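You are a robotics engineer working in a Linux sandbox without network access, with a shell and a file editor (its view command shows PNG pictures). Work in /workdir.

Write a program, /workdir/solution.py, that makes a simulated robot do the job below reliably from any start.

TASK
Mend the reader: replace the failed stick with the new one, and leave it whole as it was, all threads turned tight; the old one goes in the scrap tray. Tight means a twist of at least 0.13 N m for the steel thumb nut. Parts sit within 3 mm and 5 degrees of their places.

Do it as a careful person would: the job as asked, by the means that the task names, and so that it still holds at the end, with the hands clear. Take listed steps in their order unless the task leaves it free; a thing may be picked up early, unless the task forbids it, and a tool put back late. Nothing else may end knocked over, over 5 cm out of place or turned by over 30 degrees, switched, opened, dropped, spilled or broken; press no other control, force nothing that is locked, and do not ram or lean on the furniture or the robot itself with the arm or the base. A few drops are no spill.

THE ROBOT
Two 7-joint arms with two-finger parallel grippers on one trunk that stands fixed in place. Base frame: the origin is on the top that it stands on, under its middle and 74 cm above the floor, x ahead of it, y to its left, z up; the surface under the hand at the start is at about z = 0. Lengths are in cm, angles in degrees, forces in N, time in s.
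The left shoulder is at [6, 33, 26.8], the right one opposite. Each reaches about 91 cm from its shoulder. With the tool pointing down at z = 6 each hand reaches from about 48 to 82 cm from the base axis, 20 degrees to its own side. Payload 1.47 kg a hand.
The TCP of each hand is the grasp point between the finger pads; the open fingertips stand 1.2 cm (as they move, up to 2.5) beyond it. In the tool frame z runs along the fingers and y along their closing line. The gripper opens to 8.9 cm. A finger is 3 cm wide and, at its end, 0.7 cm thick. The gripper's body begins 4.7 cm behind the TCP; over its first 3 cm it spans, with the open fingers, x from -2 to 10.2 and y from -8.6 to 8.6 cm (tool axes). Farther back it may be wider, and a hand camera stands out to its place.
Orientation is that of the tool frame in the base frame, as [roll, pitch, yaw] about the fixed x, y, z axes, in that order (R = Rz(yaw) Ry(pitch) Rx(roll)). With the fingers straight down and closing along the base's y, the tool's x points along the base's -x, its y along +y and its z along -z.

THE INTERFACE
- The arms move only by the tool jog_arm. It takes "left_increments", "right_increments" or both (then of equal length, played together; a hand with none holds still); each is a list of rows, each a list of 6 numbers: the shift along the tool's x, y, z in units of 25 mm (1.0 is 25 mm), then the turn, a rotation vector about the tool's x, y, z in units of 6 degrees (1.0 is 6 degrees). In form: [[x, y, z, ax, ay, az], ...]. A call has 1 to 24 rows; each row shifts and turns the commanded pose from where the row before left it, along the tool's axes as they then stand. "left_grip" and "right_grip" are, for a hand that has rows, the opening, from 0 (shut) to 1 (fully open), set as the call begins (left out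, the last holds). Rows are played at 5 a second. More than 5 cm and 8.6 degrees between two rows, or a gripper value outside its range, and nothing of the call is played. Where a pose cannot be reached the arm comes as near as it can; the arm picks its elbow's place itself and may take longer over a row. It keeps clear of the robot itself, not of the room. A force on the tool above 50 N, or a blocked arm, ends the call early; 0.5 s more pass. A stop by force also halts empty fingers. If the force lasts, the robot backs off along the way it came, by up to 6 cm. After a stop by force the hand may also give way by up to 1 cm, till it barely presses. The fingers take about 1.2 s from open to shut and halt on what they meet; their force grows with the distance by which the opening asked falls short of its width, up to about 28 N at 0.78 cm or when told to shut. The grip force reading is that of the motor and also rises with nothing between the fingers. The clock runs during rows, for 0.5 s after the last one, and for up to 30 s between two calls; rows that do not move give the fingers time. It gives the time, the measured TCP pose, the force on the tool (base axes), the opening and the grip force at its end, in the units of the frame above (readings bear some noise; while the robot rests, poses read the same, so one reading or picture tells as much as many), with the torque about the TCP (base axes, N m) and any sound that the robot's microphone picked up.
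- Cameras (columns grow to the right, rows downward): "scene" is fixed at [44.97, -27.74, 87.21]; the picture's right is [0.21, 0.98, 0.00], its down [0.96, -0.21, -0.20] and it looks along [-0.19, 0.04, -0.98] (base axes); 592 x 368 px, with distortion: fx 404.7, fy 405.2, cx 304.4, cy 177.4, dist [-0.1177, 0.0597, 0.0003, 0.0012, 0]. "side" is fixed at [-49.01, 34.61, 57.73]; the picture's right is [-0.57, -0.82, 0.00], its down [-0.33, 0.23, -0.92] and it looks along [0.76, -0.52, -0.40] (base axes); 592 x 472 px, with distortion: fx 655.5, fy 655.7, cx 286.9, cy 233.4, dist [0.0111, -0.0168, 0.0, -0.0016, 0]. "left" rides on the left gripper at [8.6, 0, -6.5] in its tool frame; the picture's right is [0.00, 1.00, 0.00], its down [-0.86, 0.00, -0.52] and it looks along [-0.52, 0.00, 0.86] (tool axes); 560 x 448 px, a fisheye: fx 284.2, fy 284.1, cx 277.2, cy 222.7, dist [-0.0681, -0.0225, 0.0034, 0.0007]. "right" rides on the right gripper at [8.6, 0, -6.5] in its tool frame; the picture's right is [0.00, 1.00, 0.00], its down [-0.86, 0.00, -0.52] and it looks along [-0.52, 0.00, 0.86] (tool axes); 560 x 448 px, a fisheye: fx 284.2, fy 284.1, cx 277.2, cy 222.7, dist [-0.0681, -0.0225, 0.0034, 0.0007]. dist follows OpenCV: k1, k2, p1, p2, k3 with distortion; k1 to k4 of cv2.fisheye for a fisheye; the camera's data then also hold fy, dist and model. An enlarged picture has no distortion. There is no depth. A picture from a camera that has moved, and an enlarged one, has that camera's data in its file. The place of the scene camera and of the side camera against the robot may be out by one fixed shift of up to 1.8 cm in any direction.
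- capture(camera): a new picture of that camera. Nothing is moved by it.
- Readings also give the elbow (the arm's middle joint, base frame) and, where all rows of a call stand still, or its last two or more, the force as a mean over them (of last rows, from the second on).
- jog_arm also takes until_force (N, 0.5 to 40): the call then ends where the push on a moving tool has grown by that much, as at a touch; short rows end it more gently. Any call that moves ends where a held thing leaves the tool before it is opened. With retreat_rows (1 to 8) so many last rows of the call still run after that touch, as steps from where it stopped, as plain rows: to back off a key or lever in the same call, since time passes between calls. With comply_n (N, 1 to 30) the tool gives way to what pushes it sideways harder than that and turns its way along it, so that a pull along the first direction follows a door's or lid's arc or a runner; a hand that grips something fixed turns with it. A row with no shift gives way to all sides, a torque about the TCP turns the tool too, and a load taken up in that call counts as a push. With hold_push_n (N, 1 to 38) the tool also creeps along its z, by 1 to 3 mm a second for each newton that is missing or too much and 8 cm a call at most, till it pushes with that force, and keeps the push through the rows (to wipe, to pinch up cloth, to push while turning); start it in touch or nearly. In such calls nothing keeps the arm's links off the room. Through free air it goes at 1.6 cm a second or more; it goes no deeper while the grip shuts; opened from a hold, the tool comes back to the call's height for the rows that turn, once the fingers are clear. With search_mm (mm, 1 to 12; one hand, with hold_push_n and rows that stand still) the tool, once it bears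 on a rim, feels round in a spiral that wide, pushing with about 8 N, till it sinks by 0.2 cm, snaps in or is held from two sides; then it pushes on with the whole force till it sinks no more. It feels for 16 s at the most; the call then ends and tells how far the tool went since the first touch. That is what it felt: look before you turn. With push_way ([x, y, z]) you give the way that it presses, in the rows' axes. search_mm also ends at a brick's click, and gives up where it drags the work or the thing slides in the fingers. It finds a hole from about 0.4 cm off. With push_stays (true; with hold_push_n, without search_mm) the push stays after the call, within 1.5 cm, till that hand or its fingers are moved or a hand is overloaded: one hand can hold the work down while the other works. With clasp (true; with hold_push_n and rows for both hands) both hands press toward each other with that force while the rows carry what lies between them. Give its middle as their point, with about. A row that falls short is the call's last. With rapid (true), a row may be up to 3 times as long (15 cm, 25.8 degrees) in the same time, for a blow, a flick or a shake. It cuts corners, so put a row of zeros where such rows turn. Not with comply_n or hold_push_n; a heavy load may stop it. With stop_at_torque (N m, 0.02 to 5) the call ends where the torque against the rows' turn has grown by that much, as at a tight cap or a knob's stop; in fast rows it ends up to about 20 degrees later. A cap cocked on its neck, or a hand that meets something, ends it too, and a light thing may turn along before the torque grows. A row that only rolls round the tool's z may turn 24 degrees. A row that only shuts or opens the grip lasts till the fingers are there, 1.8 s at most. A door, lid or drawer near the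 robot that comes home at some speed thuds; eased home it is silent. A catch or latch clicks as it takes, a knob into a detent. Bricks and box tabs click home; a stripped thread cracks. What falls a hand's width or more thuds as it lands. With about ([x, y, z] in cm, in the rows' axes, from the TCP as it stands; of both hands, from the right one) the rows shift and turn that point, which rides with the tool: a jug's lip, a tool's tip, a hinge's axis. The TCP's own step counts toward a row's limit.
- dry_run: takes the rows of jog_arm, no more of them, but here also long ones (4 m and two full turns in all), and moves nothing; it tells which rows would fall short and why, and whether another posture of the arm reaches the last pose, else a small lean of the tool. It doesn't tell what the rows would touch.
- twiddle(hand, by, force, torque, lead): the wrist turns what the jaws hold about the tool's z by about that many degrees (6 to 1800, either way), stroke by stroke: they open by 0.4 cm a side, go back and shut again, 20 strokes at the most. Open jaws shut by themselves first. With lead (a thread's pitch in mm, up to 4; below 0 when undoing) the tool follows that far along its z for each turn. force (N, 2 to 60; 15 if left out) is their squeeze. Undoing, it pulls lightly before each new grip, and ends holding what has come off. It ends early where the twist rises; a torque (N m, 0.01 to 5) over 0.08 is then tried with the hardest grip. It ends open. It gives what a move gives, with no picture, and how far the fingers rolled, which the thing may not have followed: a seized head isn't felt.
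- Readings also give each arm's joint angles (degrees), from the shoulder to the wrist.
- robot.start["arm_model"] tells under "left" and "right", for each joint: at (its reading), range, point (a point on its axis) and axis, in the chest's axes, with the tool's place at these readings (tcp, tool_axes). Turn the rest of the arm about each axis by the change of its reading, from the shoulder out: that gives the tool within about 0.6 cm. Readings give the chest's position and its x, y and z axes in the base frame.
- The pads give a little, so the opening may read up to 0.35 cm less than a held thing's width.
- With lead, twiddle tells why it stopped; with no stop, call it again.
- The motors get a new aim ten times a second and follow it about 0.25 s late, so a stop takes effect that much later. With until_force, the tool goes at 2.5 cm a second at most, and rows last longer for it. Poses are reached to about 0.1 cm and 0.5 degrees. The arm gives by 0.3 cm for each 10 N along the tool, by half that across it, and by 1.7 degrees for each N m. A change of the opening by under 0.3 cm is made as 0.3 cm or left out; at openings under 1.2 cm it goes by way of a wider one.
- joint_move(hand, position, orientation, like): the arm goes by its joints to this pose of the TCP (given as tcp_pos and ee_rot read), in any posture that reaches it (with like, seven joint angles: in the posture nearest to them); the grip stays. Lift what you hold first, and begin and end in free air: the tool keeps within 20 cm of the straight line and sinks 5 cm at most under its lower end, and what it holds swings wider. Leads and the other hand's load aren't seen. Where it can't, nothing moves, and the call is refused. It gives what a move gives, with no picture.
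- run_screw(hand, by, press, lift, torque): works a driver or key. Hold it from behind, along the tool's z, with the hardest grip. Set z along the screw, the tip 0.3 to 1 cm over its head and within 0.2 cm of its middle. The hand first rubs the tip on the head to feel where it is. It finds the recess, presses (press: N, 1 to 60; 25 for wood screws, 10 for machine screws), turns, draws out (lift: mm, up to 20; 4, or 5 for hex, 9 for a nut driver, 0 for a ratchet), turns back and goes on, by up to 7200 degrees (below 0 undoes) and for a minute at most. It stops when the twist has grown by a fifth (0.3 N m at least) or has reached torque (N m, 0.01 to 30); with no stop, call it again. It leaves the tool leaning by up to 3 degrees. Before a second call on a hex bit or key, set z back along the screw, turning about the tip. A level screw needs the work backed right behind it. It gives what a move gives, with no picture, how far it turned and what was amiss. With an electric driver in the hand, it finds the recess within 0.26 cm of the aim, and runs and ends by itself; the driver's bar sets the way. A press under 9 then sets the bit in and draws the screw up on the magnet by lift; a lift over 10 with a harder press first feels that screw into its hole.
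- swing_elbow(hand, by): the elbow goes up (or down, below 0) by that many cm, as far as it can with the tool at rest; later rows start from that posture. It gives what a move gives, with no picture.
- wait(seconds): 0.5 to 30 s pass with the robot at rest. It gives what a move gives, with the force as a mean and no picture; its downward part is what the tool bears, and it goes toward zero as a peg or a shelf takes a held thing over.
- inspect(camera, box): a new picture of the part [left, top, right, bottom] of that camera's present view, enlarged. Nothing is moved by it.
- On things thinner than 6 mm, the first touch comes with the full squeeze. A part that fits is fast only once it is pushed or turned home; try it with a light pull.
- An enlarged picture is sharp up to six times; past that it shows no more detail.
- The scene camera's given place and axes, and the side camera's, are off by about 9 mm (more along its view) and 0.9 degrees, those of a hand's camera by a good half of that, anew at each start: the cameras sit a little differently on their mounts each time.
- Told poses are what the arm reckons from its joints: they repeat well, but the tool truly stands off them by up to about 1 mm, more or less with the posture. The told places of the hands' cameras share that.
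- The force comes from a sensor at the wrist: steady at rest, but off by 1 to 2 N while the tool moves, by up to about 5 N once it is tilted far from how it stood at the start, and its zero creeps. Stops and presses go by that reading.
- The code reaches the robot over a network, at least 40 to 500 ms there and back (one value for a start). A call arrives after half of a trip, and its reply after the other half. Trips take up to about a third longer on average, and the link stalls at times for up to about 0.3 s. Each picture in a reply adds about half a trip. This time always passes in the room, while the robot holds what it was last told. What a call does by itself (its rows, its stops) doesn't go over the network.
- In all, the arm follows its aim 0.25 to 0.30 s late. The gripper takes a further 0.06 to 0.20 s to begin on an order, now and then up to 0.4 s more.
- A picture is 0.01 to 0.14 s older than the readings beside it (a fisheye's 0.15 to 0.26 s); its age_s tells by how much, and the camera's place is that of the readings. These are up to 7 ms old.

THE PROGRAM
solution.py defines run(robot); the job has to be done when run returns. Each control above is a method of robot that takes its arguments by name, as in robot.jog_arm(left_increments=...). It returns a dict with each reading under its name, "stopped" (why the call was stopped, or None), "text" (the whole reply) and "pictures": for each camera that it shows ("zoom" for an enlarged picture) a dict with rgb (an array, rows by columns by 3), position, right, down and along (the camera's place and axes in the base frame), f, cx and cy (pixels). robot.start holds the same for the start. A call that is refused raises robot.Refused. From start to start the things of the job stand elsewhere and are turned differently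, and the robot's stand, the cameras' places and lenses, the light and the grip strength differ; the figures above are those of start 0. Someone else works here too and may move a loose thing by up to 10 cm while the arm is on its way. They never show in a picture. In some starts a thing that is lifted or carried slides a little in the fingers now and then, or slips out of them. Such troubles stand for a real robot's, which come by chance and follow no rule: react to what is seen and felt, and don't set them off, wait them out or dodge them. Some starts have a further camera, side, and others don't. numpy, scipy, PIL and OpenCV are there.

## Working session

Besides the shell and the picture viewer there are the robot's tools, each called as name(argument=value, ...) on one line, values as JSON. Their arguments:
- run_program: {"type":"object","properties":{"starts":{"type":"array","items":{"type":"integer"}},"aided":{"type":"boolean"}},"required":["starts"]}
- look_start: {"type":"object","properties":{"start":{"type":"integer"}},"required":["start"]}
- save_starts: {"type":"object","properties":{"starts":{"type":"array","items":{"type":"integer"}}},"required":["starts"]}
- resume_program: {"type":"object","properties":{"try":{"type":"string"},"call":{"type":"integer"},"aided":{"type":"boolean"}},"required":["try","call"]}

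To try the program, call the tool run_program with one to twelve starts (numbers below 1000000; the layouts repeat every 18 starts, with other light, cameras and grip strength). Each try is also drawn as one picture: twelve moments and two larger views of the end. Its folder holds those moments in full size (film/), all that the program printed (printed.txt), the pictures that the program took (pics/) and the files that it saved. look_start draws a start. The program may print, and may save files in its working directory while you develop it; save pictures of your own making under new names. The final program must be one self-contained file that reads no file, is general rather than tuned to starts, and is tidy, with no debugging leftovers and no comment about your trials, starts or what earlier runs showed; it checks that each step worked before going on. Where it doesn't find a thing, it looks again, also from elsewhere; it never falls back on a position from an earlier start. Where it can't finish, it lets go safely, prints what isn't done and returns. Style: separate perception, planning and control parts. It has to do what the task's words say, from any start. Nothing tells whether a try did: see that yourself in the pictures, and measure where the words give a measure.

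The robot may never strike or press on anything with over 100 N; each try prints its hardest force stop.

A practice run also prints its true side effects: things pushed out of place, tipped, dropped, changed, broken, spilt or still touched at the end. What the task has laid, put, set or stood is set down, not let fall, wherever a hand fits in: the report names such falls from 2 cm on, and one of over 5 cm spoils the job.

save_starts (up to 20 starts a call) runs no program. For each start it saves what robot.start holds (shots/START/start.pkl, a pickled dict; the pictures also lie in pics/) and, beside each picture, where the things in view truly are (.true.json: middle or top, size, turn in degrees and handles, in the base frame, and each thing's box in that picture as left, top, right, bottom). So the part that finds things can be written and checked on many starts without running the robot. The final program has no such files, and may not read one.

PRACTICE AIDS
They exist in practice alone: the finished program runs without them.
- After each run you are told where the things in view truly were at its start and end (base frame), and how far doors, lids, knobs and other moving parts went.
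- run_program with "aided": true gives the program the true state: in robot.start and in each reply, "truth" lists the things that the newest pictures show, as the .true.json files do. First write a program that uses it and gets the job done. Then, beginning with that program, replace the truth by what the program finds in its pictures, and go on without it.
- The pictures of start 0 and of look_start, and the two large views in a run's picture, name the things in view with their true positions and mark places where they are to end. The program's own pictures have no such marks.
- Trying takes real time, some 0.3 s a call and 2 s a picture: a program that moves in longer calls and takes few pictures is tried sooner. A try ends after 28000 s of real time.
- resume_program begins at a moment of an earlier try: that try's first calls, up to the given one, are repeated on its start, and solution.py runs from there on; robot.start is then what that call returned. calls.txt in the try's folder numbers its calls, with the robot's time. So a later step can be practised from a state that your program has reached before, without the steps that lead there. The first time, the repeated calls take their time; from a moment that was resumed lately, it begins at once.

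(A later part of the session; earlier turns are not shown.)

```bash
cd /workdir && wc -l src/*.py && cat src/43_scout.py
```

```text
   176 src/00_head.py
   275 src/10_parts.py
   250 src/20_vision.py
   242 src/25_search.py
   135 src/27_world.py
    99 src/30_arms.py
   266 src/33_planner.py
   187 src/36_grasps.py
   259 src/40_arm.py
   222 src/43_scout.py
   289 src/46_handler.py
   403 src/50_job.py
  2803 total


class Scout(Mover):
    """Looks for things, moving the cameras where it must."""

    SURE, CLEAR = 0.52, 0.74    # the ratings from which a thing counts as seen, and as seen beyond doubt
    READER_SLACK = (0, 0, 0.15, 0.3, 0.3, 0)

    def __init__(self, robot):
        super().__init__(robot)
        self.overhead = Camera(robot, "scene", doubt=3.0)
        self.overhead_pose = self.overhead.first.pose
        self.parking = Parking(self.arms, self.world, self.floor)
        self.fallen = {}    # the parts that lie anyhow, each with the views that showed it

    def view(self, arm, points=None):
        """A view from a hand, or from the overhead camera if there is no arm."""
        if arm is None:
            spheres = np.vstack([MAST[:-1]] + [each.chain.body(each.joints) for each in self.arms.values()])
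            return self.overhead.view(self.overhead_pose, [Ball(ball[:3], ball[3] + 1.5) for ball in spheres], points)
        other = self.arms[other_hand(arm.name)]
        screens = [solid.grown(0.15) for solid in hand_solids(arm.pose, arm.opening)[:5]]
        if not other.at_rest:
            screens += [solid.grown(0.3) for solid in hand_solids(other.pose, other.opening)]
        return arm.camera.view(arm.pose @ arm.mount, screens, points, arm.pose)

    def all_but(self, name):
        """The other things, made a little larger so that none, and so no twin, can be taken for this one."""
        return [solid.grown(0.15) for solid in self.world.solids(without=[name, *self.world.riders(name)])]

    def rate(self, arm, name, guess, focus=None):
        """Looks closely for a thing at about this pose."""
        shape, doubt = self.world.shape(name), (arm.camera if arm else self.overhead).doubt
        view = self.view(arm, frame_of(shape, guess, 1.3) if focus is None else around(focus, 6.5, 4.2, 1))
        slack = self.READER_SLACK if name == "reader" and arm else STILL
        ray = place_of(guess) - view.eye
        step = min(0.03 * np.linalg.norm(ray), 1.8)
        count = round(0.7 * doubt / step)
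        if doubt:
            slack = (0, 0, 0.8 * step, 1, 1, 0)
        return best_of(identify(view, shape, shift(*k * step * unit(ray)) @ guess, self.all_but(name), slack)
                       for k in range(-count, count + 1))

    def sightings(self, arm, name, middle, reach):
        """Searches a whole picture for a thing and rates the likeliest places."""
        shape = self.world.shape(name)
        for _, guess in search(self.view(arm), shape, middle, reach):
            if self.world.knows(name):      # of the ways round that look alike, it is the nearest
                change = wrap(yaw_of(self.world.pose(name)) - yaw_of(guess))
                guess = guess @ turn(z=180 * (abs(change) > 90) if shape.repeat else change)
            yield self.rate(arm, name, guess)

    def note(self, name, sightings):
        """Takes the first clear sighting, or else the best one if that is good enough; gives its rating or 0."""
        best = Sighting(0.0, None)
        for sighting in sightings:
            best = best_of([best, sighting])
            if best.rating > self.CLEAR:
                break
        if best.rating < self.SURE:
            return 0.0
        self.world.put(name, best.pose)
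        return best.rating

    def spot(self, arm, name, middle, reach):
        return self.note(name, self.sightings(arm, name, middle, reach))

    def tour(self, places, height):
        """Brings an empty hand over each of the places that one can reach; yields its arm and the place."""
        for place in places:
            with contextlib.suppress(Unreachable):
                yield self.hover_over(place, height), place

    def find(self, arm, name):
        """Looks for a thing that is not where it was: nearby, from higher up, then all over the table."""
        last = self.world.pose(name)
        for height in (14, 22, 30):
            if arm.pose[2, 3] < height:
                arm.glide([lifted(arm.pose, height)])
            if self.spot(arm, name, place_of(last), 14):
                return
        if name in GRASPS and not arm.load:
            raise Dropped(f"the {name} is not where it was")
        self.discover(name)

    def discover(self, name):
        """Searches the table about the reader: from above, then with the hands where that left doubt."""
        self.clear_view()
        middle = place_of(self.world.pose("reader")) if self.world.knows("reader") else np.array([28.0, -14.0, 0.0])
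        rating = self.spot(None, name, middle, 40)
        if rating < self.CLEAR:
            places = ([place_of(self.world.pose(name))] if rating else []) + self.floor.least_known(middle)
            if not any(self.spot(arm, name, place, 18) for arm, place in self.tour(places, 27)):
                raise Failure(f"the {name} is nowhere to be seen")
        self.world.put(name, levelled(self.world.pose(name)))

    def locate(self, arm, name, focus=None):
        """Notes where a thing, with all that rides on it, is now; true if about where it was thought."""
        name = self.world.root(name)
        before = self.world.pose(name)
        if name in self.fallen:
            if not self.follow_fallen(arm, name, [before], self.fallen[name][:2], self.SURE):
                raise Dropped(f"the {name} is not where it fell")
        else:
            rating, pose = self.rate(arm, name, levelled(before), focus)
            here = Sighting(rating * (1.25 if near(name, before, pose, 0.6, 3) else 1), pose)   # it is likely there
            if not self.note(name, itertools.chain([here], self.sightings(arm, name, place_of(before), 12))):
                self.find(arm, name)
                return False
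        return near(name, before, self.world.pose(name), 1.3, 8)

    def refit(self, arm, name, *spans):
        """Looks how a part sits in its place or in the fingers; tells whether it was seen there.

        spans: how far to search; a wider search counts only if it fits clearly better.
        """
        guess, others = self.world.pose(name), self.world.solids(without=[name])
        shape = FALLEN_SHAPES[name] if name in self.fallen else SHAPES[name]
        view = self.view(arm, frame_of(shape, guess, 0.7))
        slack = (0.03, 0.03, 0.03, 0.3, 0.3, 0.3 * bool(shape.repeat))
        margin = 1.13 if name == "plug" else 1.4    # the plug often swings in the fingers
        fits = [best_fit(view, shape, guess, each, slack, others) for each in spans]
        fits = [Sighting(rating / margin ** k, pose) for k, (rating, pose) in enumerate(fits) if rating > self.SURE]
        if fits:
            self.world.move(name, best_of(fits).pose)
        return bool(fits)

    def candidates(self, arm, name, middle):
        """The three likeliest spots where a part may lie anyhow, each as its sightings and the close view."""
        shape, whole, spots = FALLEN_SHAPES[name], self.view(arm), []
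        tops = self.floor.grid.grown(self.floor.terrain(self.world, without=[name]), shape.radius + 1)
        height_at = functools.partial(self.floor.grid.read, tops)
        for rough in distinct(whole, shape, search_fallen(whole, name, middle, 11, height_at, 4)):
            view = self.view(arm, frame_of(shape, rough, 2.2))
            sightings = best_first(fit_fallen([view], shape, guess, self.all_but(name), self.planner.random)
                                   for guess in [rough] + search_fallen(view, name, place_of(rough), 2.5, height_at, 1))
            if sightings[0].rating > self.SURE:
                spots.append((sightings, view))
        return sorted(spots, key=lambda spot: -spot[0][0].rating)[:3]

    def follow_fallen(self, arm, name, guesses, views, enough):
        """Adds a view to the earlier ones of a fallen part; notes the part if they all agree, and tells so."""
        shape = FALLEN_SHAPES[name]
        views = [*views, self.view(arm, frame_of(shape, guesses[0], 2.2))]
        rating, pose = best_of(fit_fallen(views, shape, guess, self.all_but(name), self.planner.random)
                               for guess in guesses)
        if rating > enough:
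            self.world.put(name, pose)
            self.fallen[name] = views
        return rating > enough

    def second_look(self, name, sightings, view):
        """Looks at such a spot from other sides; tells whether the part is there."""
        guesses = [sighting.pose for sighting in sightings]
        for side, enough in ((1, self.CLEAR), (-1, (self.CLEAR + self.SURE) / 2), (1.6, self.SURE)):
            with contextlib.suppress(Unreachable):
                arm = self.hover_over(place_of(guesses[0]), 12, yaw_of(view.tool) + side * np.array([70, 100, 130]))
                if self.follow_fallen(arm, name, guesses, [view], enough):
                    return True
        return False

    def find_fallen(self, name):
        """Looks for a part that lies anyhow, from all sides and then farther off, until two views agree on it."""
        world, last = self.world, self.world.pose(name)
        for arm in self.arms.values():
            if arm.pose[2, 3] < 13:
                arm.glide([lifted(arm.pose, 13)], 1.5)
        offsets = np.vstack([[0, 0], polygon(0, 0, 6, 3), polygon(0, 0, 16, 6), polygon(0, 0, 30, 10)])
        if not any(self.second_look(name, *spot) for arm, place in self.tour(last[:2, 3] + offsets, 16)
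                   for spot in self.candidates(arm, name, place)):
            raise Failure(f"the {name} is nowhere to be seen")
        if name in NUTS and world.pose(name)[:3, 2] @ last[:3, 2] < -0.5:      # its two faces look alike
            self.turn_over(name)
        if self.parking.lies_free(name):
            world.put(name, levelled(world.pose(name)))
            del self.fallen[name]

    def turn_over(self, nut):
        """Notes that a nut is the other way up than was thought."""
        self.world.move(nut, self.world.pose(nut) @ aslant(nut, 180))

    def map_table(self):
        self.clear_view()
        self.floor.forget()
        self.floor.update(self.view(None), self.world)

    def align_overhead(self):
        """Corrects the overhead camera's place by the reader, which the hands have measured."""
        self.clear_view()
        measured = self.world.pose("reader")
        if self.spot(None, "reader", place_of(measured), 6):
            seen = flat(*place_of(self.world.pose("reader")), yaw_of(self.world.pose("reader")))
            if near("reader", measured, seen, 6, 3):
                self.overhead_pose, self.overhead.doubt = measured @ inverse(seen) @ self.overhead_pose, 0.0
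        self.world.put("reader", measured)

    def calibrate(self, arm):
        """Finds how the hand's camera sits on the hand, from five views of the reader."""
        for _ in range(4):
            stations = self.planner.calibration_poses(arm.name, self.world.pose("reader"))
            self.travel(arm, raised(stations[0], 6), stations[0])
            if not self.spot(arm, "reader", place_of(self.world.pose("reader")), 7):
                self.find(arm, "reader")
                continue
            shape, pose = self.world.shape("reader"), self.world.pose("reader")
            views, poses = [], []
            for station in self.planner.calibration_poses(arm.name, pose):
                if not self.travel(arm, self.planner.cleared(arm.name, station)):
                    continue
                view = self.view(arm, frame_of(shape, pose, 1.5))
                fit = fit_shape([view], shape, pose, (1.6, 1.6, 1.2, 0, 0, 2.5), (0, 0, 0, 1, 1, 0))
                if fit.found > self.SURE:
                    views.append(view)
                    poses.append(fit.pose)
                    pose = flat(*place_of(fit.pose), yaw_of(fit.pose))
            if len(views) >= 4:
                mount, pose, miss = fit_mount(views, shape, poses, arm.mount)
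                if miss < 0.9:
                    arm.mount, arm.camera.doubt = mount, 0.0
                    self.world.put("reader", pose)
                    return
        raise Failure(f"the {arm.name} camera could not be calibrated")
```

```bash
cd /workdir && cat src/46_handler.py
```

```text
class Handler(Scout):
    """Takes parts, carries them and sets them down."""

    HOVER = 4.5     # how far over its work a hand stops to look
    TRIES = ((0, 0), (0, 0.1), (0, -0.1), (0.12, 0), (-0.12, 0))

    def goals(self, places, grasp):
        """The tool poses that put a part, held like this, in each place, and their costs."""
        tools = np.array([self.world.at(place) for place in places]) @ grasp
        drops = [0.05 if place.parent else 1.15 for place in places]
        return tools, [place.cost for place in places] + table_costs(tools, drops)

    def ways_to_hold(self, name, places):
        """The grasps of a part where it is: (spin of the part, grasp, cost)."""
        world = self.world
        if name in self.fallen:
            options = fallen_grasps(name, world.pose(name), world.solids(without=[name]), self.planner.random)
            return [(spin, grasp, cost + self.goals(places, grasp)[1].min()) for spin, grasp, cost in options]
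        free_yaw = not SHAPES[name].repeat and world.root(name) != "reader"
        return [(turn(z=yaw), *grasp) for yaw in range(0, 360, 30 if free_yaw else 360) for grasp in grasps_of(name)]

    def reach_for(self, name, places=(), swing=0.0, place_swing=0.0):
        """Brings an open hand over a part and measures it; gives the arm and the grasp.

        places: where the part may have to go next.
        """
        world = self.world
        for _ in range(5):
            options = self.ways_to_hold(name, places)
            hand, index = self.planner.choose_visit(
                [world.pose(name) @ spin @ grasp for spin, grasp, _ in options], swing=swing,
                goals=(lambda k: self.goals(places, options[k][1])) if places else None, goal_swing=place_swing,
                extra=np.array([cost for _, _, cost in options]))
            spin, grasp, _ = options[index]
            world.put(name, world.offset(name) @ spin, world.parent(name))
            arm, tool = self.use(hand), world.pose(name) @ grasp
            arm.grip(GRASPS[name].opening)
            focus = world.pose(name) if world.root(name) == "reader" else None
            if self.travel(arm, raised(tool, self.HOVER), tool, swing) and self.locate(arm, name, focus):
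                return arm, grasp
        raise Unreachable(f"no hand gets over the {name}")

    def come_down(self, arm, tool, way=UP):
        """Brings the fingers round a part, from that side; tells whether they got there freely."""
        above = shift(*2.4 * unit(way - way @ tool[:3, 1] * tool[:3, 1])) @ tool
        if not arm.feel(above, 6, 0.5) and arm.is_at(above):
            arm.settle(above)
            arm.zero_force()
            if arm.is_at(tool, 0.12 if arm.feel(tool, 5, 0.4) else 0.25):
                return True
        arm.dead_ends.append(tool)
        return False

    def close_on(self, arm, grasp):
        """Shuts the fingers hard; tells whether they hold something of the grasp's width."""
        arm.grip(grasp.width - 1)
        return abs(arm.opening - grasp.width) < 0.25

    def attach(self, arm, name, tool):
        """Notes that the fingers shut on the part at this tool pose, which centred and squared it."""
        held = inverse(tool) @ self.world.pose(name)
        square = turn(y=np.degrees(np.arctan2(held[0, 2], held[2, 2]))) @ turn(z=0 if held[1, 1] > 0 else 180)
        self.world.put(name, shift(held[0, 3], 0, held[2, 3]) @ square, arm.name)

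    def release(self, arm, place):
        name, topples = arm.load, place.parent is None and lean_of(place.offset) < 45
        self.world.put(name, levelled(place.offset) if topples else place.offset, place.parent)
        self.fallen.pop(name, None)
        arm.grip(GRASPS[name].opening)
        arm.rise(self.HOVER)

    def lift(self, arm, name):
        """Lifts what the fingers have shut on; puts it back and tells so if the reader comes along."""
        tool, parent, offset = arm.pose, self.world.parent(name), self.world.offset(name)
        self.attach(arm, name, tool)
        arm.feel(raised(tool, 2.2), 9, 0.25)
        if arm.push[2] > -4:
            return True
        arm.feel(tool, 8, 0.3)
        self.world.put(name, offset, parent)
        return False

    def take(self, name, places, place_swing=0.0):
        """Picks a part up; gives the arm that has it."""
        catches = misses = 0
        for _ in range(4):
            arm, grasp = self.reach_for(name, places, place_swing=place_swing)
            is_down = self.come_down(arm, self.world.pose(name) @ grasp)
            gripped = is_down and self.close_on(arm, GRASPS[name])
            if gripped and self.lift(arm, name):
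                return arm
            arm.grip(GRASPS[name].opening)
            arm.rise(self.HOVER)
            catches, misses = catches + gripped, misses + (is_down and not gripped)
            if catches == 2:
                raise Failure(f"the {name} is caught")
            if misses == 2 and self.world.root(name) != "reader":
                raise Dropped(f"the fingers missed the {name}")
        raise Unreachable(f"the {name} could not be picked up")

    def carry_to(self, arm, places, swing=0.0):
        """Carries the load over one of its places, measures both and gives that place."""
        world, name = self.world, arm.load
        long_part = SHAPES[name].radius > 6
        for _ in range(5):
            tools, costs = self.goals(places, inverse(world.offset(name)))
            index = self.planner.choose_goal(arm.name, tools, costs, swing)
            place, hover = places[index], raised(tools[index], 3.0)
            if place.parent and long_part:      # it would hide its place
                sides = np.array([hover @ shift(y=aside) for aside in (-7, 7)])
                hover = self.planner.cleared(arm.name, sides[self.planner.choose_goal(arm.name, sides)])
            focus = world.at(place) if place.parent == "reader" and not long_part else None
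            arrived = self.travel(arm, hover, tools[index], swing)
            if arrived and (place.parent is None or self.locate(arm, place.parent, focus)):
                self.check_load(arm)
                return place
        raise Unreachable(f"the hand does not get over the place for the {name}")

    def check_load(self, arm):
        """Measures how the load sits in the fingers, in which it may have slid."""
        if not self.refit(arm, arm.load, (0.4, 0, 0.3, 0, 5, 0), (1.2, 0, 0.8, 0, 18, 0)):
            self.shed(arm)

    def shed(self, arm):
        """Lowers a load that hangs anyhow in the fingers until the bare table bears it, and lets it go."""
        name, places = arm.load, self.parking.places(arm.load)
        tools, costs = self.goals(places, inverse(self.world.offset(name)))
        index = self.planner.choose_goal(arm.name, tools, costs)
        arm.rise(0.6 * SHAPES[name].radius)
        if not self.travel(arm, lifted(tools[index], arm.pose[2, 3]), tools[index]):
            raise Unreachable(f"the hand does not get over a place for the {name}")
        arm.feel(raised(tools[index], -0.8), 6, 0.3)
        self.release(arm, places[index])
        raise Dropped(f"the {name} slid in the fingers")

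    def tool_for(self, arm, pose):
        return pose @ inverse(self.world.offset(arm.load))

    def height_over(self, arm, pose):
        return self.world.pose(arm.load)[2, 3] - pose[2, 3]

    def set_down(self, arm, pose):
        """Lowers the load to this pose, or until the fingers touch just short of it; tells whether it went."""
        droop = -carry(self.tool_for(arm, pose), finger_points(arm.opening))[:, 2].min()
        pose = raised(pose, max(droop, 0))
        tool = self.tool_for(arm, pose)
        arm.settle(raised(tool, self.height_over(arm, pose)))
        touched = arm.feel(raised(tool, 0.5), 5, 0.4) or arm.feel(raised(tool, -0.8), 3.5, 0.1)
        return touched and self.height_over(arm, pose) < 0.35

    def thread_on(self, arm, pose, depth):
        """Starts the load on studs or in a hole that it meets so far above this pose."""
        for x, y in self.TRIES:
            tool = self.tool_for(arm, pose @ shift(x, y))
            arm.move(raised(tool, self.height_over(arm, pose)), raised(tool, depth + 0.35), pace=1.5)
            arm.settle(raised(tool, depth + 0.35))
            arm.zero_force()
            for wiggled in (False, True):
                if wiggled:
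                    arm.wiggle()
                arm.feel(raised(arm.aim, depth - 0.5 - self.height_over(arm, pose)), 4.5, 0.09)
                if self.height_over(arm, pose) < depth - 0.3:
                    return True
            arm.rise(0.5)
        return False

    def slide_on(self, arm, pose, depth):
        """Starts the load like that and lowers it all the way; tells whether it is down."""
        if not self.thread_on(arm, pose, depth):
            return False
        arm.feel(raised(arm.aim, -self.height_over(arm, pose) - 0.1), 7, 0.12)
        return self.height_over(arm, pose) < 0.18

    def put_aside(self, arm, pose):
        """Lowers the load to one of its refuges; tells whether it went."""
        if arm.load != "plug" or lean_of(pose) > 45:
            return self.set_down(arm, pose)
        self.slide_on(arm, pose, PIN_LENGTH)
        return self.height_over(arm, pose) < PIN_LENGTH - 0.3

    def refuges(self, name):
        """Where a part can wait.  The plug can't stand on its pin, so it is stood in the bore of a nut."""
        if name == "plug":
            places = [Place(nut, flat(0, 0, NUT_HEIGHT, yaw)) for nut in NUTS for yaw in range(0, 360, 45)]
        else:
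            places = self.parking.places(name)
        if name not in self.fallen or SHAPES[name].repeat:
            return places
        if name in NUTS:    # let go aslant, it topples on its face; one held upside down is put down as it is
            leans = (-40, -20, 20, 40) + (180,) * (self.world.parent(name) in HANDS)
            places += [Place(None, place.offset @ aslant(name, lean), place.cost + abs(lean) / 20)
                       for place in places[:25] for lean in leans]
        return places + self.halfway_places(name)

    def halfway_places(self, name):
        """Where a round part that one grasp can't right is laid on its side, so that the next one can."""
        spots = [place.offset for place in self.parking.places(name, 40)]
        costs = self.planner.ease_of([spot @ shift(-2, 0, 2.5) @ pointing_down(0, -45) for spot in spots])
        return [Place(None, spots[k] @ aslant(name, -lean) @ turn(z=spin), costs[k] / 2 + lean / 18)
                for k in np.argsort(costs)[:12] for lean in (90, 112) for spin in (0, 180)]

    def drag(self, name):
        """Draws a loose part that no hand can take out into the open, with shut fingers on its top."""
        world, planner, pose = self.world, self.planner, self.world.pose(name)
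        top = [*carry(pose, (0, 0, SHAPES[name].face / 2))[:2], carry(pose, SHAPES[name].corners())[:, 2].max()]
        options = top_presses(top, (15, 30), world.solids(without=[name]))
        if not options:
            raise Failure(f"the fingers can't get at the {name} at all")
        tools, _, extra = map(np.array, zip(*options))
        shifts, costs = self.parking.drags(name)
        costs += np.min([planner.ease_of(shifts @ shift(*top[:2], 3) @ pointing_down(yaw_of(pose) + azimuth))
                         for azimuth in (0, 180)], 0)
        hand, index = planner.choose_visit(tools, goals=lambda k: (shifts @ tools[k], costs), extra=extra)
        arm = self.use(hand)
        arm.grip(2.5)
        if self.travel(arm, raised(tools[index], self.HOVER), tools[index]) and self.locate(arm, name):
            tool = shift(*place_of(world.pose(name)) - place_of(pose)) @ tools[index]
            way = shifts[planner.choose_goal(hand, shifts @ tool, costs)]
            arm.grip(0)
            if not arm.feel(raised(tool, 0.8), 6, 0.5) and arm.feel(raised(tool, -0.5), 3, 0.1):
                arm.glide([way @ arm.aim], 0.4, hold_push_n=5, push_way=(-UP @ tool[:3, :3]).tolist())
                world.move(name, way @ world.pose(name))
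            arm.rise(self.HOVER)
            arm.grip(GRASPS[name].opening)
            self.find_fallen(name)

    def move_part(self, name, places, lower, swing=0.0):
        """One try to put a part, which a hand may have already, in one of its places."""
        arm = self.arms.get(self.world.parent(name)) or self.take(name, places, swing)
        place = self.carry_to(arm, places, swing)
        if lower(arm, self.world.at(place)):
            self.release(arm, place)
            return self.confirm(arm, name)
        arm.rise(2.5)
        if place.parent is None:
            self.floor.block(carry(place.offset, SHAPES[name].corners()))
        return False

    def transfer(self, name, places=None, lower=None, swing=0.0):
        """Puts a part in one of its places, or aside if none is given.

        A part that fell, that no hand brings there in one go or that won't go in twice is first put aside,
        and one that can't even be put aside is first dragged.
        lower: brings an arm's load down to a pose and tells whether it went.
        """
        detour, stuck, misses = False, False, 0
        for _ in range(12):
            aside = places is None or detour or name in self.fallen
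            try:
                if stuck:
                    stuck = detour = False
                    self.drag(name)
                elif aside:
                    detour = not self.move_part(name, self.refuges(name), self.put_aside)
                    if places is None and not detour:
                        return
                elif self.move_part(name, places, lower, swing):
                    return
                else:
                    misses += 1
                    detour = misses % 2 == 0
            except Dropped as drop:
                print(f"Trouble: {drop}; looking for it.")
                self.find_fallen(name)
            except Unreachable as trouble:
                print(f"Trouble: {trouble}; trying another way.")
                detour, stuck = True, aside and self.world.parent(name) is None
        raise Failure(f"the {name} does not go into its place")

    def confirm(self, arm, name):
        """Looks whether a part that was let go stands in its place; if not, it counts as fallen."""
        world = self.world
        place = Place(world.parent(name), world.offset(name))
        if place.parent in ("reader", "tray"):
            self.locate(arm, name, world.pose(name) if place.parent == "reader" else None)
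        limits = (0.35, 4) if place.parent == "reader" else (1.0, 8)
        spans = (0.5, 0.3, 0.2, 0, 2, 0) if "stick" in name else (0.5, 0.5, 0, 0, 0, 3 * bool(SHAPES[name].repeat))
        upright = lean_of(world.pose(name)) < 45
        if not (upright and self.refit(arm, name, spans) and near(name, world.at(place), world.pose(name), *limits)):
            self.find_fallen(name)
            if not (upright and near(name, world.at(place), world.pose(name), *limits)):
                return False
            self.fallen.pop(name, None)
            world.put(name, inverse(world.at(Place(place.parent, UPRIGHT))) @ world.pose(name), place.parent)
        if place.parent and SHAPES[name].repeat < 360:      # it is centred by its bore or pin
            world.put(name, place.offset, place.parent)
        return True
```

```bash
cd /workdir && cat src/50_job.py
```

```text
# ======================================================================================
# The job
# ======================================================================================

class Job(Handler):
    SWING = 23.5        # how far the jaws may roll to each side beside the hood
    TIGHT, JUST_TIGHT = 0.22, 0.17      # N m, the second for jaws that slip; the task asks for 0.13 at least
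    PLUG_HOLDS, STICK_HOLDS = (36, 38, 40), (25, 32, 36)    # how hard the reader is held down, from try to try

    def __init__(self, robot):
        super().__init__(robot)
        self.seats = dict(SEATS)

    def steps(self):
        first, second = NUTS
        return [("find the reader, the new stick and the tray", self.survey),
                ("take the first nut off", lambda: self.remove_nut(first)),
                ("take the second nut off", lambda: self.remove_nut(second)),
                ("take the hood off", lambda: self.transfer("hood")),
                ("take the heat sink off", lambda: self.transfer("heat sink")),
                ("look into the reader", self.look_inside),
                ("pull the plug", self.pull_plug),
                ("put the plug aside", lambda: self.transfer("plug")),
                ("draw the old stick from its socket", self.unseat_stick),
                ("put the old stick in the tray", self.scrap_stick),
                ("lay the new stick in", self.lay_stick),
                ("push the new stick home", self.seat_stick),
                ("push the plug in", self.fit_plug),
                ("put the heat sink on", lambda: self.fit_cover("heat sink")),
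                ("put the hood on", lambda: self.fit_cover("hood")),
                ("put the first nut on", lambda: self.fit_nut(first)),
                ("tighten the first nut", lambda: self.tighten(first)),
                ("put the second nut on", lambda: self.fit_nut(second)),
                ("tighten the second nut", lambda: self.tighten(second)),
                ("check the work", self.check)]

    def seat(self, name):
        return self.world.pose("reader") @ self.seats[name]

    # ---- finding things

    def survey(self):
        world = self.world
        for name in SEATS:
            if name != "new stick":
                world.put(name, SEATS[name], "reader")
        self.discover("reader")
        self.map_table()
        for hand in HANDS[::-1]:
            self.calibrate(self.use(hand))
        self.align_overhead()
        self.discover("tray")
        self.discover("new stick")
        self.map_table()

    def look_over(self, name):
        """Looks at a thing from straight above; gives the arm that did."""
        for _ in range(4):
            pose = self.world.pose(name)
            arm = self.hover_over(place_of(pose), 12, yaw_of(pose) + np.arange(0, 360, 45))
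            if self.locate(arm, name):
                return arm
        raise Failure(f"the {name} does not stay where it is seen")

    def look_inside(self):
        """Only the open reader shows at which end its socket is."""
        before = self.world.pose("reader")
        self.look_over("reader")
        if apart(before, self.world.pose("reader"))[1] > 90:
            for name in ("heat sink", "hood", *NUTS):
                self.seats[name] = turn(z=180) @ self.seats[name]

    # ---- nuts

    def grab_nut(self, nut, way):
        """Puts open jaws round a nut, rolled back for a stroke; gives the arm and that pose."""
        for _ in range(3):
            arm, grasp = self.reach_for(nut, swing=self.SWING)
            start = self.seat(nut) @ grasp @ turn(z=-way * self.SWING)
            if self.come_down(arm, start):
                return arm, start
            arm.rise(self.HOVER)
        raise Failure(f"the fingers can't get round the {nut}")

    def stroke(self, arm, way, firm, **options):
        """Shuts the jaws and rolls them through one stroke, a firm one slowly; way 1 tightens and -1 undoes."""
        rows, squeeze = (12, 1.0) if firm else (2, 0.4)
        roll = [0, 0, 0, 0, 0, way * 2 * self.SWING / rows]
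        stopped = arm.jog([STILL] + [roll] * rows, NUT_GRASP.width - squeeze, **options)
        if abs(arm.opening - NUT_GRASP.width) > 0.3:
            raise Failure("the nut is not between the fingers")
        return stopped

    def swing_back(self, arm, start):
        roll = np.clip(between(arm.aim, start)[5] / 2, -24, 24)
        arm.jog([STILL] + [[0, 0, 0, 0, 0, roll]] * 2, NUT_GRASP.width + 0.6)

    def loosen(self, arm, start):
        """Undoes a nut in firm strokes until one meets no more twist; tells whether that came about."""
        for _ in range(5):
            self.stroke(arm, -1, firm=True)
            self.swing_back(arm, start)
            stopped = self.stroke(arm, -1, firm=True, stop_at_torque=self.JUST_TIGHT)
            self.swing_back(arm, start)
            if not stopped:
                return True
        return False

    def unscrew(self, nut):
        arm, start = self.grab_nut(nut, -1)
        if not self.loosen(arm, start):
            raise Failure(f"the {nut} is too tight for the fingers")
        for count in range(3, 80):
            self.stroke(arm, -1, firm=False)
            if count >= 42 and count % 3 == 0 and self.light_pull(arm) < 1.6:
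                arm.grip(NUT_GRASP.opening)
                arm.rise(self.HOVER)
                self.world.put(nut, raised(self.seats[nut], THREAD_LENGTH), "reader")
                return
            self.swing_back(arm, start)
        raise Failure(f"the {nut} does not come off its thread")

    def remove_nut(self, nut):
        if self.world.parent(nut) == "reader":
            self.unscrew(nut)
        self.transfer(nut)

    @staticmethod
    def light_pull(arm):
        """Pulls lightly at what the jaws hold and lets it down again; gives the force that it withstood."""
        rest, lift = arm.force, arm.step_along(UP, 0.13)
        arm.jog([lift, lift, STILL, STILL])
        pull = rest[2] - arm.force[2]
        arm.jog([-lift, -lift])
        return pull

    def fit_nut(self, nut):
        self.transfer(nut, [Place("reader", raised(self.seats[nut], THREAD_LENGTH))], self.start_nut, self.SWING)

    def start_nut(self, arm, pose):
        """Lowers a nut onto its thread.  One that is upside down, which doesn't show, sinks past the thread's start."""
        if not self.thread_on(arm, pose, STUD_TOP - pose[2, 3]):
            return False
        arm.feel(raised(arm.aim, -self.height_over(arm, pose) - THREAD_LENGTH), 5, 0.1)
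        if self.height_over(arm, pose) < -0.27:
            self.turn_over(arm.load)
            self.fallen[arm.load] = []
            return False
        return self.height_over(arm, pose) < 0.18

    def run_down(self, arm, start):
        """Turns a nut until two strokes in a row have ended at the full twist; tells whether they did."""
        stops = 0
        for count in range(70):
            twist = self.TIGHT if count < 56 else self.JUST_TIGHT
            stopped = self.stroke(arm, 1, firm=stops > 0 or not 0 < count < 40, stop_at_torque=twist)
            stops = stops + 1 if stopped and "torque" in stopped else 0
            if stops == 2:
                return True
            self.swing_back(arm, start)
        return False

    def tighten(self, nut):
        for _ in range(2):
            arm, start = self.grab_nut(nut, 1)
            tight = self.run_down(arm, start)
            arm.grip(NUT_GRASP.opening)
            arm.rise(self.HOVER)
            self.world.put(nut, self.seats[nut], "reader")
            self.locate(arm, nut, self.seat(nut))
            seen = self.refit(arm, nut, (0.5, 0.5, 0, 0, 0, 0))
            if tight and seen and near(nut, self.seat(nut), self.world.pose(nut), 0.25, 4):
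                return
        raise Failure(f"the {nut} does not come tight on the hood")

    # ---- covers

    def fit_cover(self, name):
        place = Place("reader", self.seats[name])
        self.transfer(name, [place], functools.partial(self.slide_on, depth=STUD_TOP - place.offset[2, 3]))

    # ---- work with two hands

    def take_places(self, holds, works):
        """Brings one hand near a hold on the reader and the other near its work on it.

        Gives the holding arm, its tool pose, the working arm and its pose in the reader's frame.
        """
        world = self.world
        for _ in range(4):
            hand, *chosen = self.planner.choose_pair(*[[(world.pose("reader") @ pose, *rest) for pose, *rest in options]
                                                       for options in (holds, works)])
            holder, worker = self.use(hand), self.arms[other_hand(hand)]
            hold, work = holds[chosen[0]], works[chosen[1]]
            if self.stand_by(holder, *hold[:2]):
                tool = world.pose("reader") @ hold[0]
                if self.stand_by(worker, *work[:2]):
                    return holder, tool, worker, work[0]
            self.stand_back(holder, worker)
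        raise Failure("the hands do not get to their places at the reader")

    def stand_by(self, arm, pose, opening):
        tool = self.world.pose("reader") @ pose
        arm.grip(opening)
        return self.travel(arm, tool @ shift(z=-5.5), tool) and self.locate(arm, "reader")

    def stand_back(self, holder, worker):
        """Draws the free hands back along their fingers, and sends the holding one away."""
        for arm in (worker, holder):
            if not arm.at_rest and not arm.load:
                arm.move(arm.pose @ shift(z=-8), pace=1.5)
        self.rest(holder)

    def join_in(self, worker, work, grasp):
        """Grips with the second hand once the first has its hold; tells whether that went well."""
        if not self.locate(worker, "reader", self.world.pose("reader") @ work):
            return False
        tool = self.world.pose("reader") @ work
        return self.come_down(worker, tool, -tool[:3, 2]) and self.close_on(worker, grasp)

    @staticmethod
    def press_down(arm, tool, force):
        """Leans shut fingers on the reader until they bear this force."""
        if arm.feel(raised(tool, 0.7), 6, 0.5):
            return False
        arm.zero_force()
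        arm.feel(raised(tool, -0.4), 4, 0.15)
        return arm.is_at(tool, 0.4) and arm.bear(force)

    def pull_plug(self):
        grasp = GRASPS["plug"]
        works = [(SEATS["plug"] @ turn(z=yaw) @ pose, grasp.opening, cost + abs(yaw) / 40)
                 for yaw in (0, -25, 25) for pose, cost in grasps_of("plug")]
        for force in self.PLUG_HOLDS:
            if self.world.parent("plug") != "reader":
                return
            holder, hold, worker, work = self.take_places(stick_presses(), works)
            to_socket = self.world.pose("reader")[:3, 0]    # a press away from it would unseat the stick
            if self.press_down(holder, hold, force * UP - 3 * to_socket) and self.join_in(worker, work, grasp):
                tool = worker.pose
                if worker.urge(UP, 0.6 * force + 5, 1.2):
                    worker.feel(raised(tool, 1.6), 8, 0.2)
                is_out = worker.push[2] > -3.5 and abs(worker.opening - grasp.width) < 0.25
                worker.ease()
                if is_out:
                    self.attach(worker, "plug", tool)
            holder.ease()
            if not worker.load:
                worker.grip(grasp.opening)
            self.stand_back(holder, worker)
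        if self.world.parent("plug") == "reader":
            raise Failure("the plug does not come out")

    def fit_plug(self):
        """Stands the plug in its hole and presses it home; without a click it has to withstand a light pull."""
        places = [Place("reader", raised(SEATS["plug"], PLUG_PROUD) @ turn(z=yaw), abs(yaw) / 40)
                  for yaw in (0, -20, 20)]
        for _ in range(3):
            self.transfer("plug", places, functools.partial(self.slide_on, depth=PIN_LENGTH - PLUG_PROUD))
            if self.press_plug() or self.plug_holds():
                return self.world.put("plug", SEATS["plug"], "reader")
        raise Failure("the plug does not go home")

    def press_plug(self):
        """Presses on the plug with shut fingers; tells whether it clicked."""
        poses, _, costs = map(np.array, zip(*plug_presses()))
        for _ in range(4):
            hand, index = self.planner.choose_visit(self.world.pose("reader") @ poses, extra=costs)
            arm = self.use(hand)
            if self.stand_by(arm, poses[index], 0.0):
                self.press_down(arm, self.world.pose("reader") @ poses[index], 39 * UP)
                clicked = bool(arm.heard)
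                arm.ease()
                arm.rise(self.HOVER)
                return clicked
        return False

    def plug_holds(self):
        arm, grasp = self.reach_for("plug")
        holds = (self.come_down(arm, self.world.pose("plug") @ grasp) and self.close_on(arm, GRASPS["plug"])
                 and self.light_pull(arm) > 2.5)
        arm.grip(GRASPS["plug"].opening)
        arm.rise(self.HOVER)
        return holds

    def slide_stick(self, name, way, travel, force):
        """Pushes (way 1) or pulls (-1) the stick in the bay while the other hand holds the reader down."""
        works = [(self.world.offset(name) @ shift(-0.1) @ pose, STICK_GRASP.opening, cost)
                 for pose, cost in grasps_of(name)]
        holder, hold, worker, work = self.take_places(plate_presses(), works)
        if self.press_down(holder, hold, force * UP) and self.join_in(worker, work, STICK_GRASP):
            tool, along = worker.pose, way * self.world.pose("reader")[:3, 0]
            if way > 0:
                worker.bear(4 * UP)
            if worker.urge(along, force + 3, travel) and way < 0:
                worker.ease()
                worker.feel(shift(*travel * along) @ tool, 4, 0.1)
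            worker.ease()
        worker.grip(STICK_GRASP.opening)
        holder.ease()
        self.stand_back(holder, worker)
        self.measure_stick(worker, name)

    def measure_stick(self, arm, name):
        """How far the stick lies behind its seat."""
        seat = self.seats[name]
        self.world.put(name, seat @ shift(-STICK_TRAVEL / 2), "reader")
        self.locate(arm, "reader")
        if not self.refit(arm, name, (0.7, 0.15, 0, 0, 0, 1.5)):
            raise Failure(f"the {name} is not in the bay")
        self.locate(arm, "reader")

    def stick_gap(self, name):
        return self.seats[name][0, 3] - self.world.offset(name)[0, 3]

    def unseat_stick(self):
        self.measure_stick(self.look_over("reader"), "old stick")
        for force in self.STICK_HOLDS:
            self.slide_stick("old stick", -1, max(STICK_TRAVEL - self.stick_gap("old stick"), 0.1), force)
            if self.stick_gap("old stick") > STICK_TRAVEL - 0.14:
                return
        raise Failure("the old stick does not leave its socket")

    def seat_stick(self):
        for force in self.STICK_HOLDS:
            self.slide_stick("new stick", 1, self.stick_gap("new stick") + 0.6, force)
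            if self.stick_gap("new stick") < 0.12:
                self.world.put("new stick", self.seats["new stick"], "reader")
                return
        raise Failure("the new stick does not go home")

    # ---- sticks

    def scrap_stick(self):
        places = [Place("tray", flat(x, 0, TRAY_FLOOR, yaw) @ shift(0.28), abs(x) / 2)
                  for x in (0, -1.2, 1.2) for yaw in (0, 180)]
        self.transfer("old stick", places, self.set_down)

    def lay_stick(self):
        place = Place("reader", SEATS["new stick"] @ shift(-STICK_TRAVEL - 0.04))
        self.transfer("new stick", [place], functools.partial(self.slide_on, depth=0.45))

    # ---- the end

    def check(self):
        """A last look at the whole reader; then the hands go away."""
        self.look_over("reader")
        self.clear_view()

    def back_off(self):
        """Takes the strain off the hands and draws them back from their work."""
        for arm in self.arms.values():
            with contextlib.suppress(Failure):
                if not arm.at_rest:
                    arm.ease()
                    if not arm.load and arm.asked_opening < arm.opening - 0.2:
                        arm.grip(arm.opening + 1.1)
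        for arm in self.arms.values():
            with contextlib.suppress(Failure):
                if arm.pose[2, 3] < 12:
                    arm.feel(raised(arm.pose, 3) if arm.load else arm.pose @ shift(z=-8), 8, 0.5)

    def attempt(self, step):
        """Does a step, and begins it anew if it fails; the third failure is final."""
        for arm in self.arms.values():
            arm.dead_ends.clear()
        for _ in range(2):
            try:
                return step()
            except Failure as trouble:
                print(f"Trouble: {trouble}; beginning the step again.")
                self.back_off()
        return step()

    def let_go(self):
        """Sets down what is still held, if need be where the hand is, and takes the hands away."""
        self.back_off()
        for arm in self.arms.values():
            with contextlib.suppress(Failure):
                if arm.load:
                    self.transfer(arm.load)
            with contextlib.suppress(Failure):
                if arm.load:
                    arm.feel(raised(arm.pose, -arm.pose[2, 3]), 4, 0.4)
                    self.release(arm, Place(None, self.world.pose(arm.load)))
        with contextlib.suppress(Failure):
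            self.clear_view()


def run(robot):
    job = Job(robot)
    steps = job.steps()
    for index, (label, step) in enumerate(steps):
        try:
            job.attempt(step)
        except Exception as trouble:    # whatever it is, the hands must let go safely
            print(f"Could not {label}: {trouble}.")
            job.let_go()
            print("Not done: " + "; ".join(label for label, _ in steps[index:]) + ".")
            return
    print("The reader is mended.")
```

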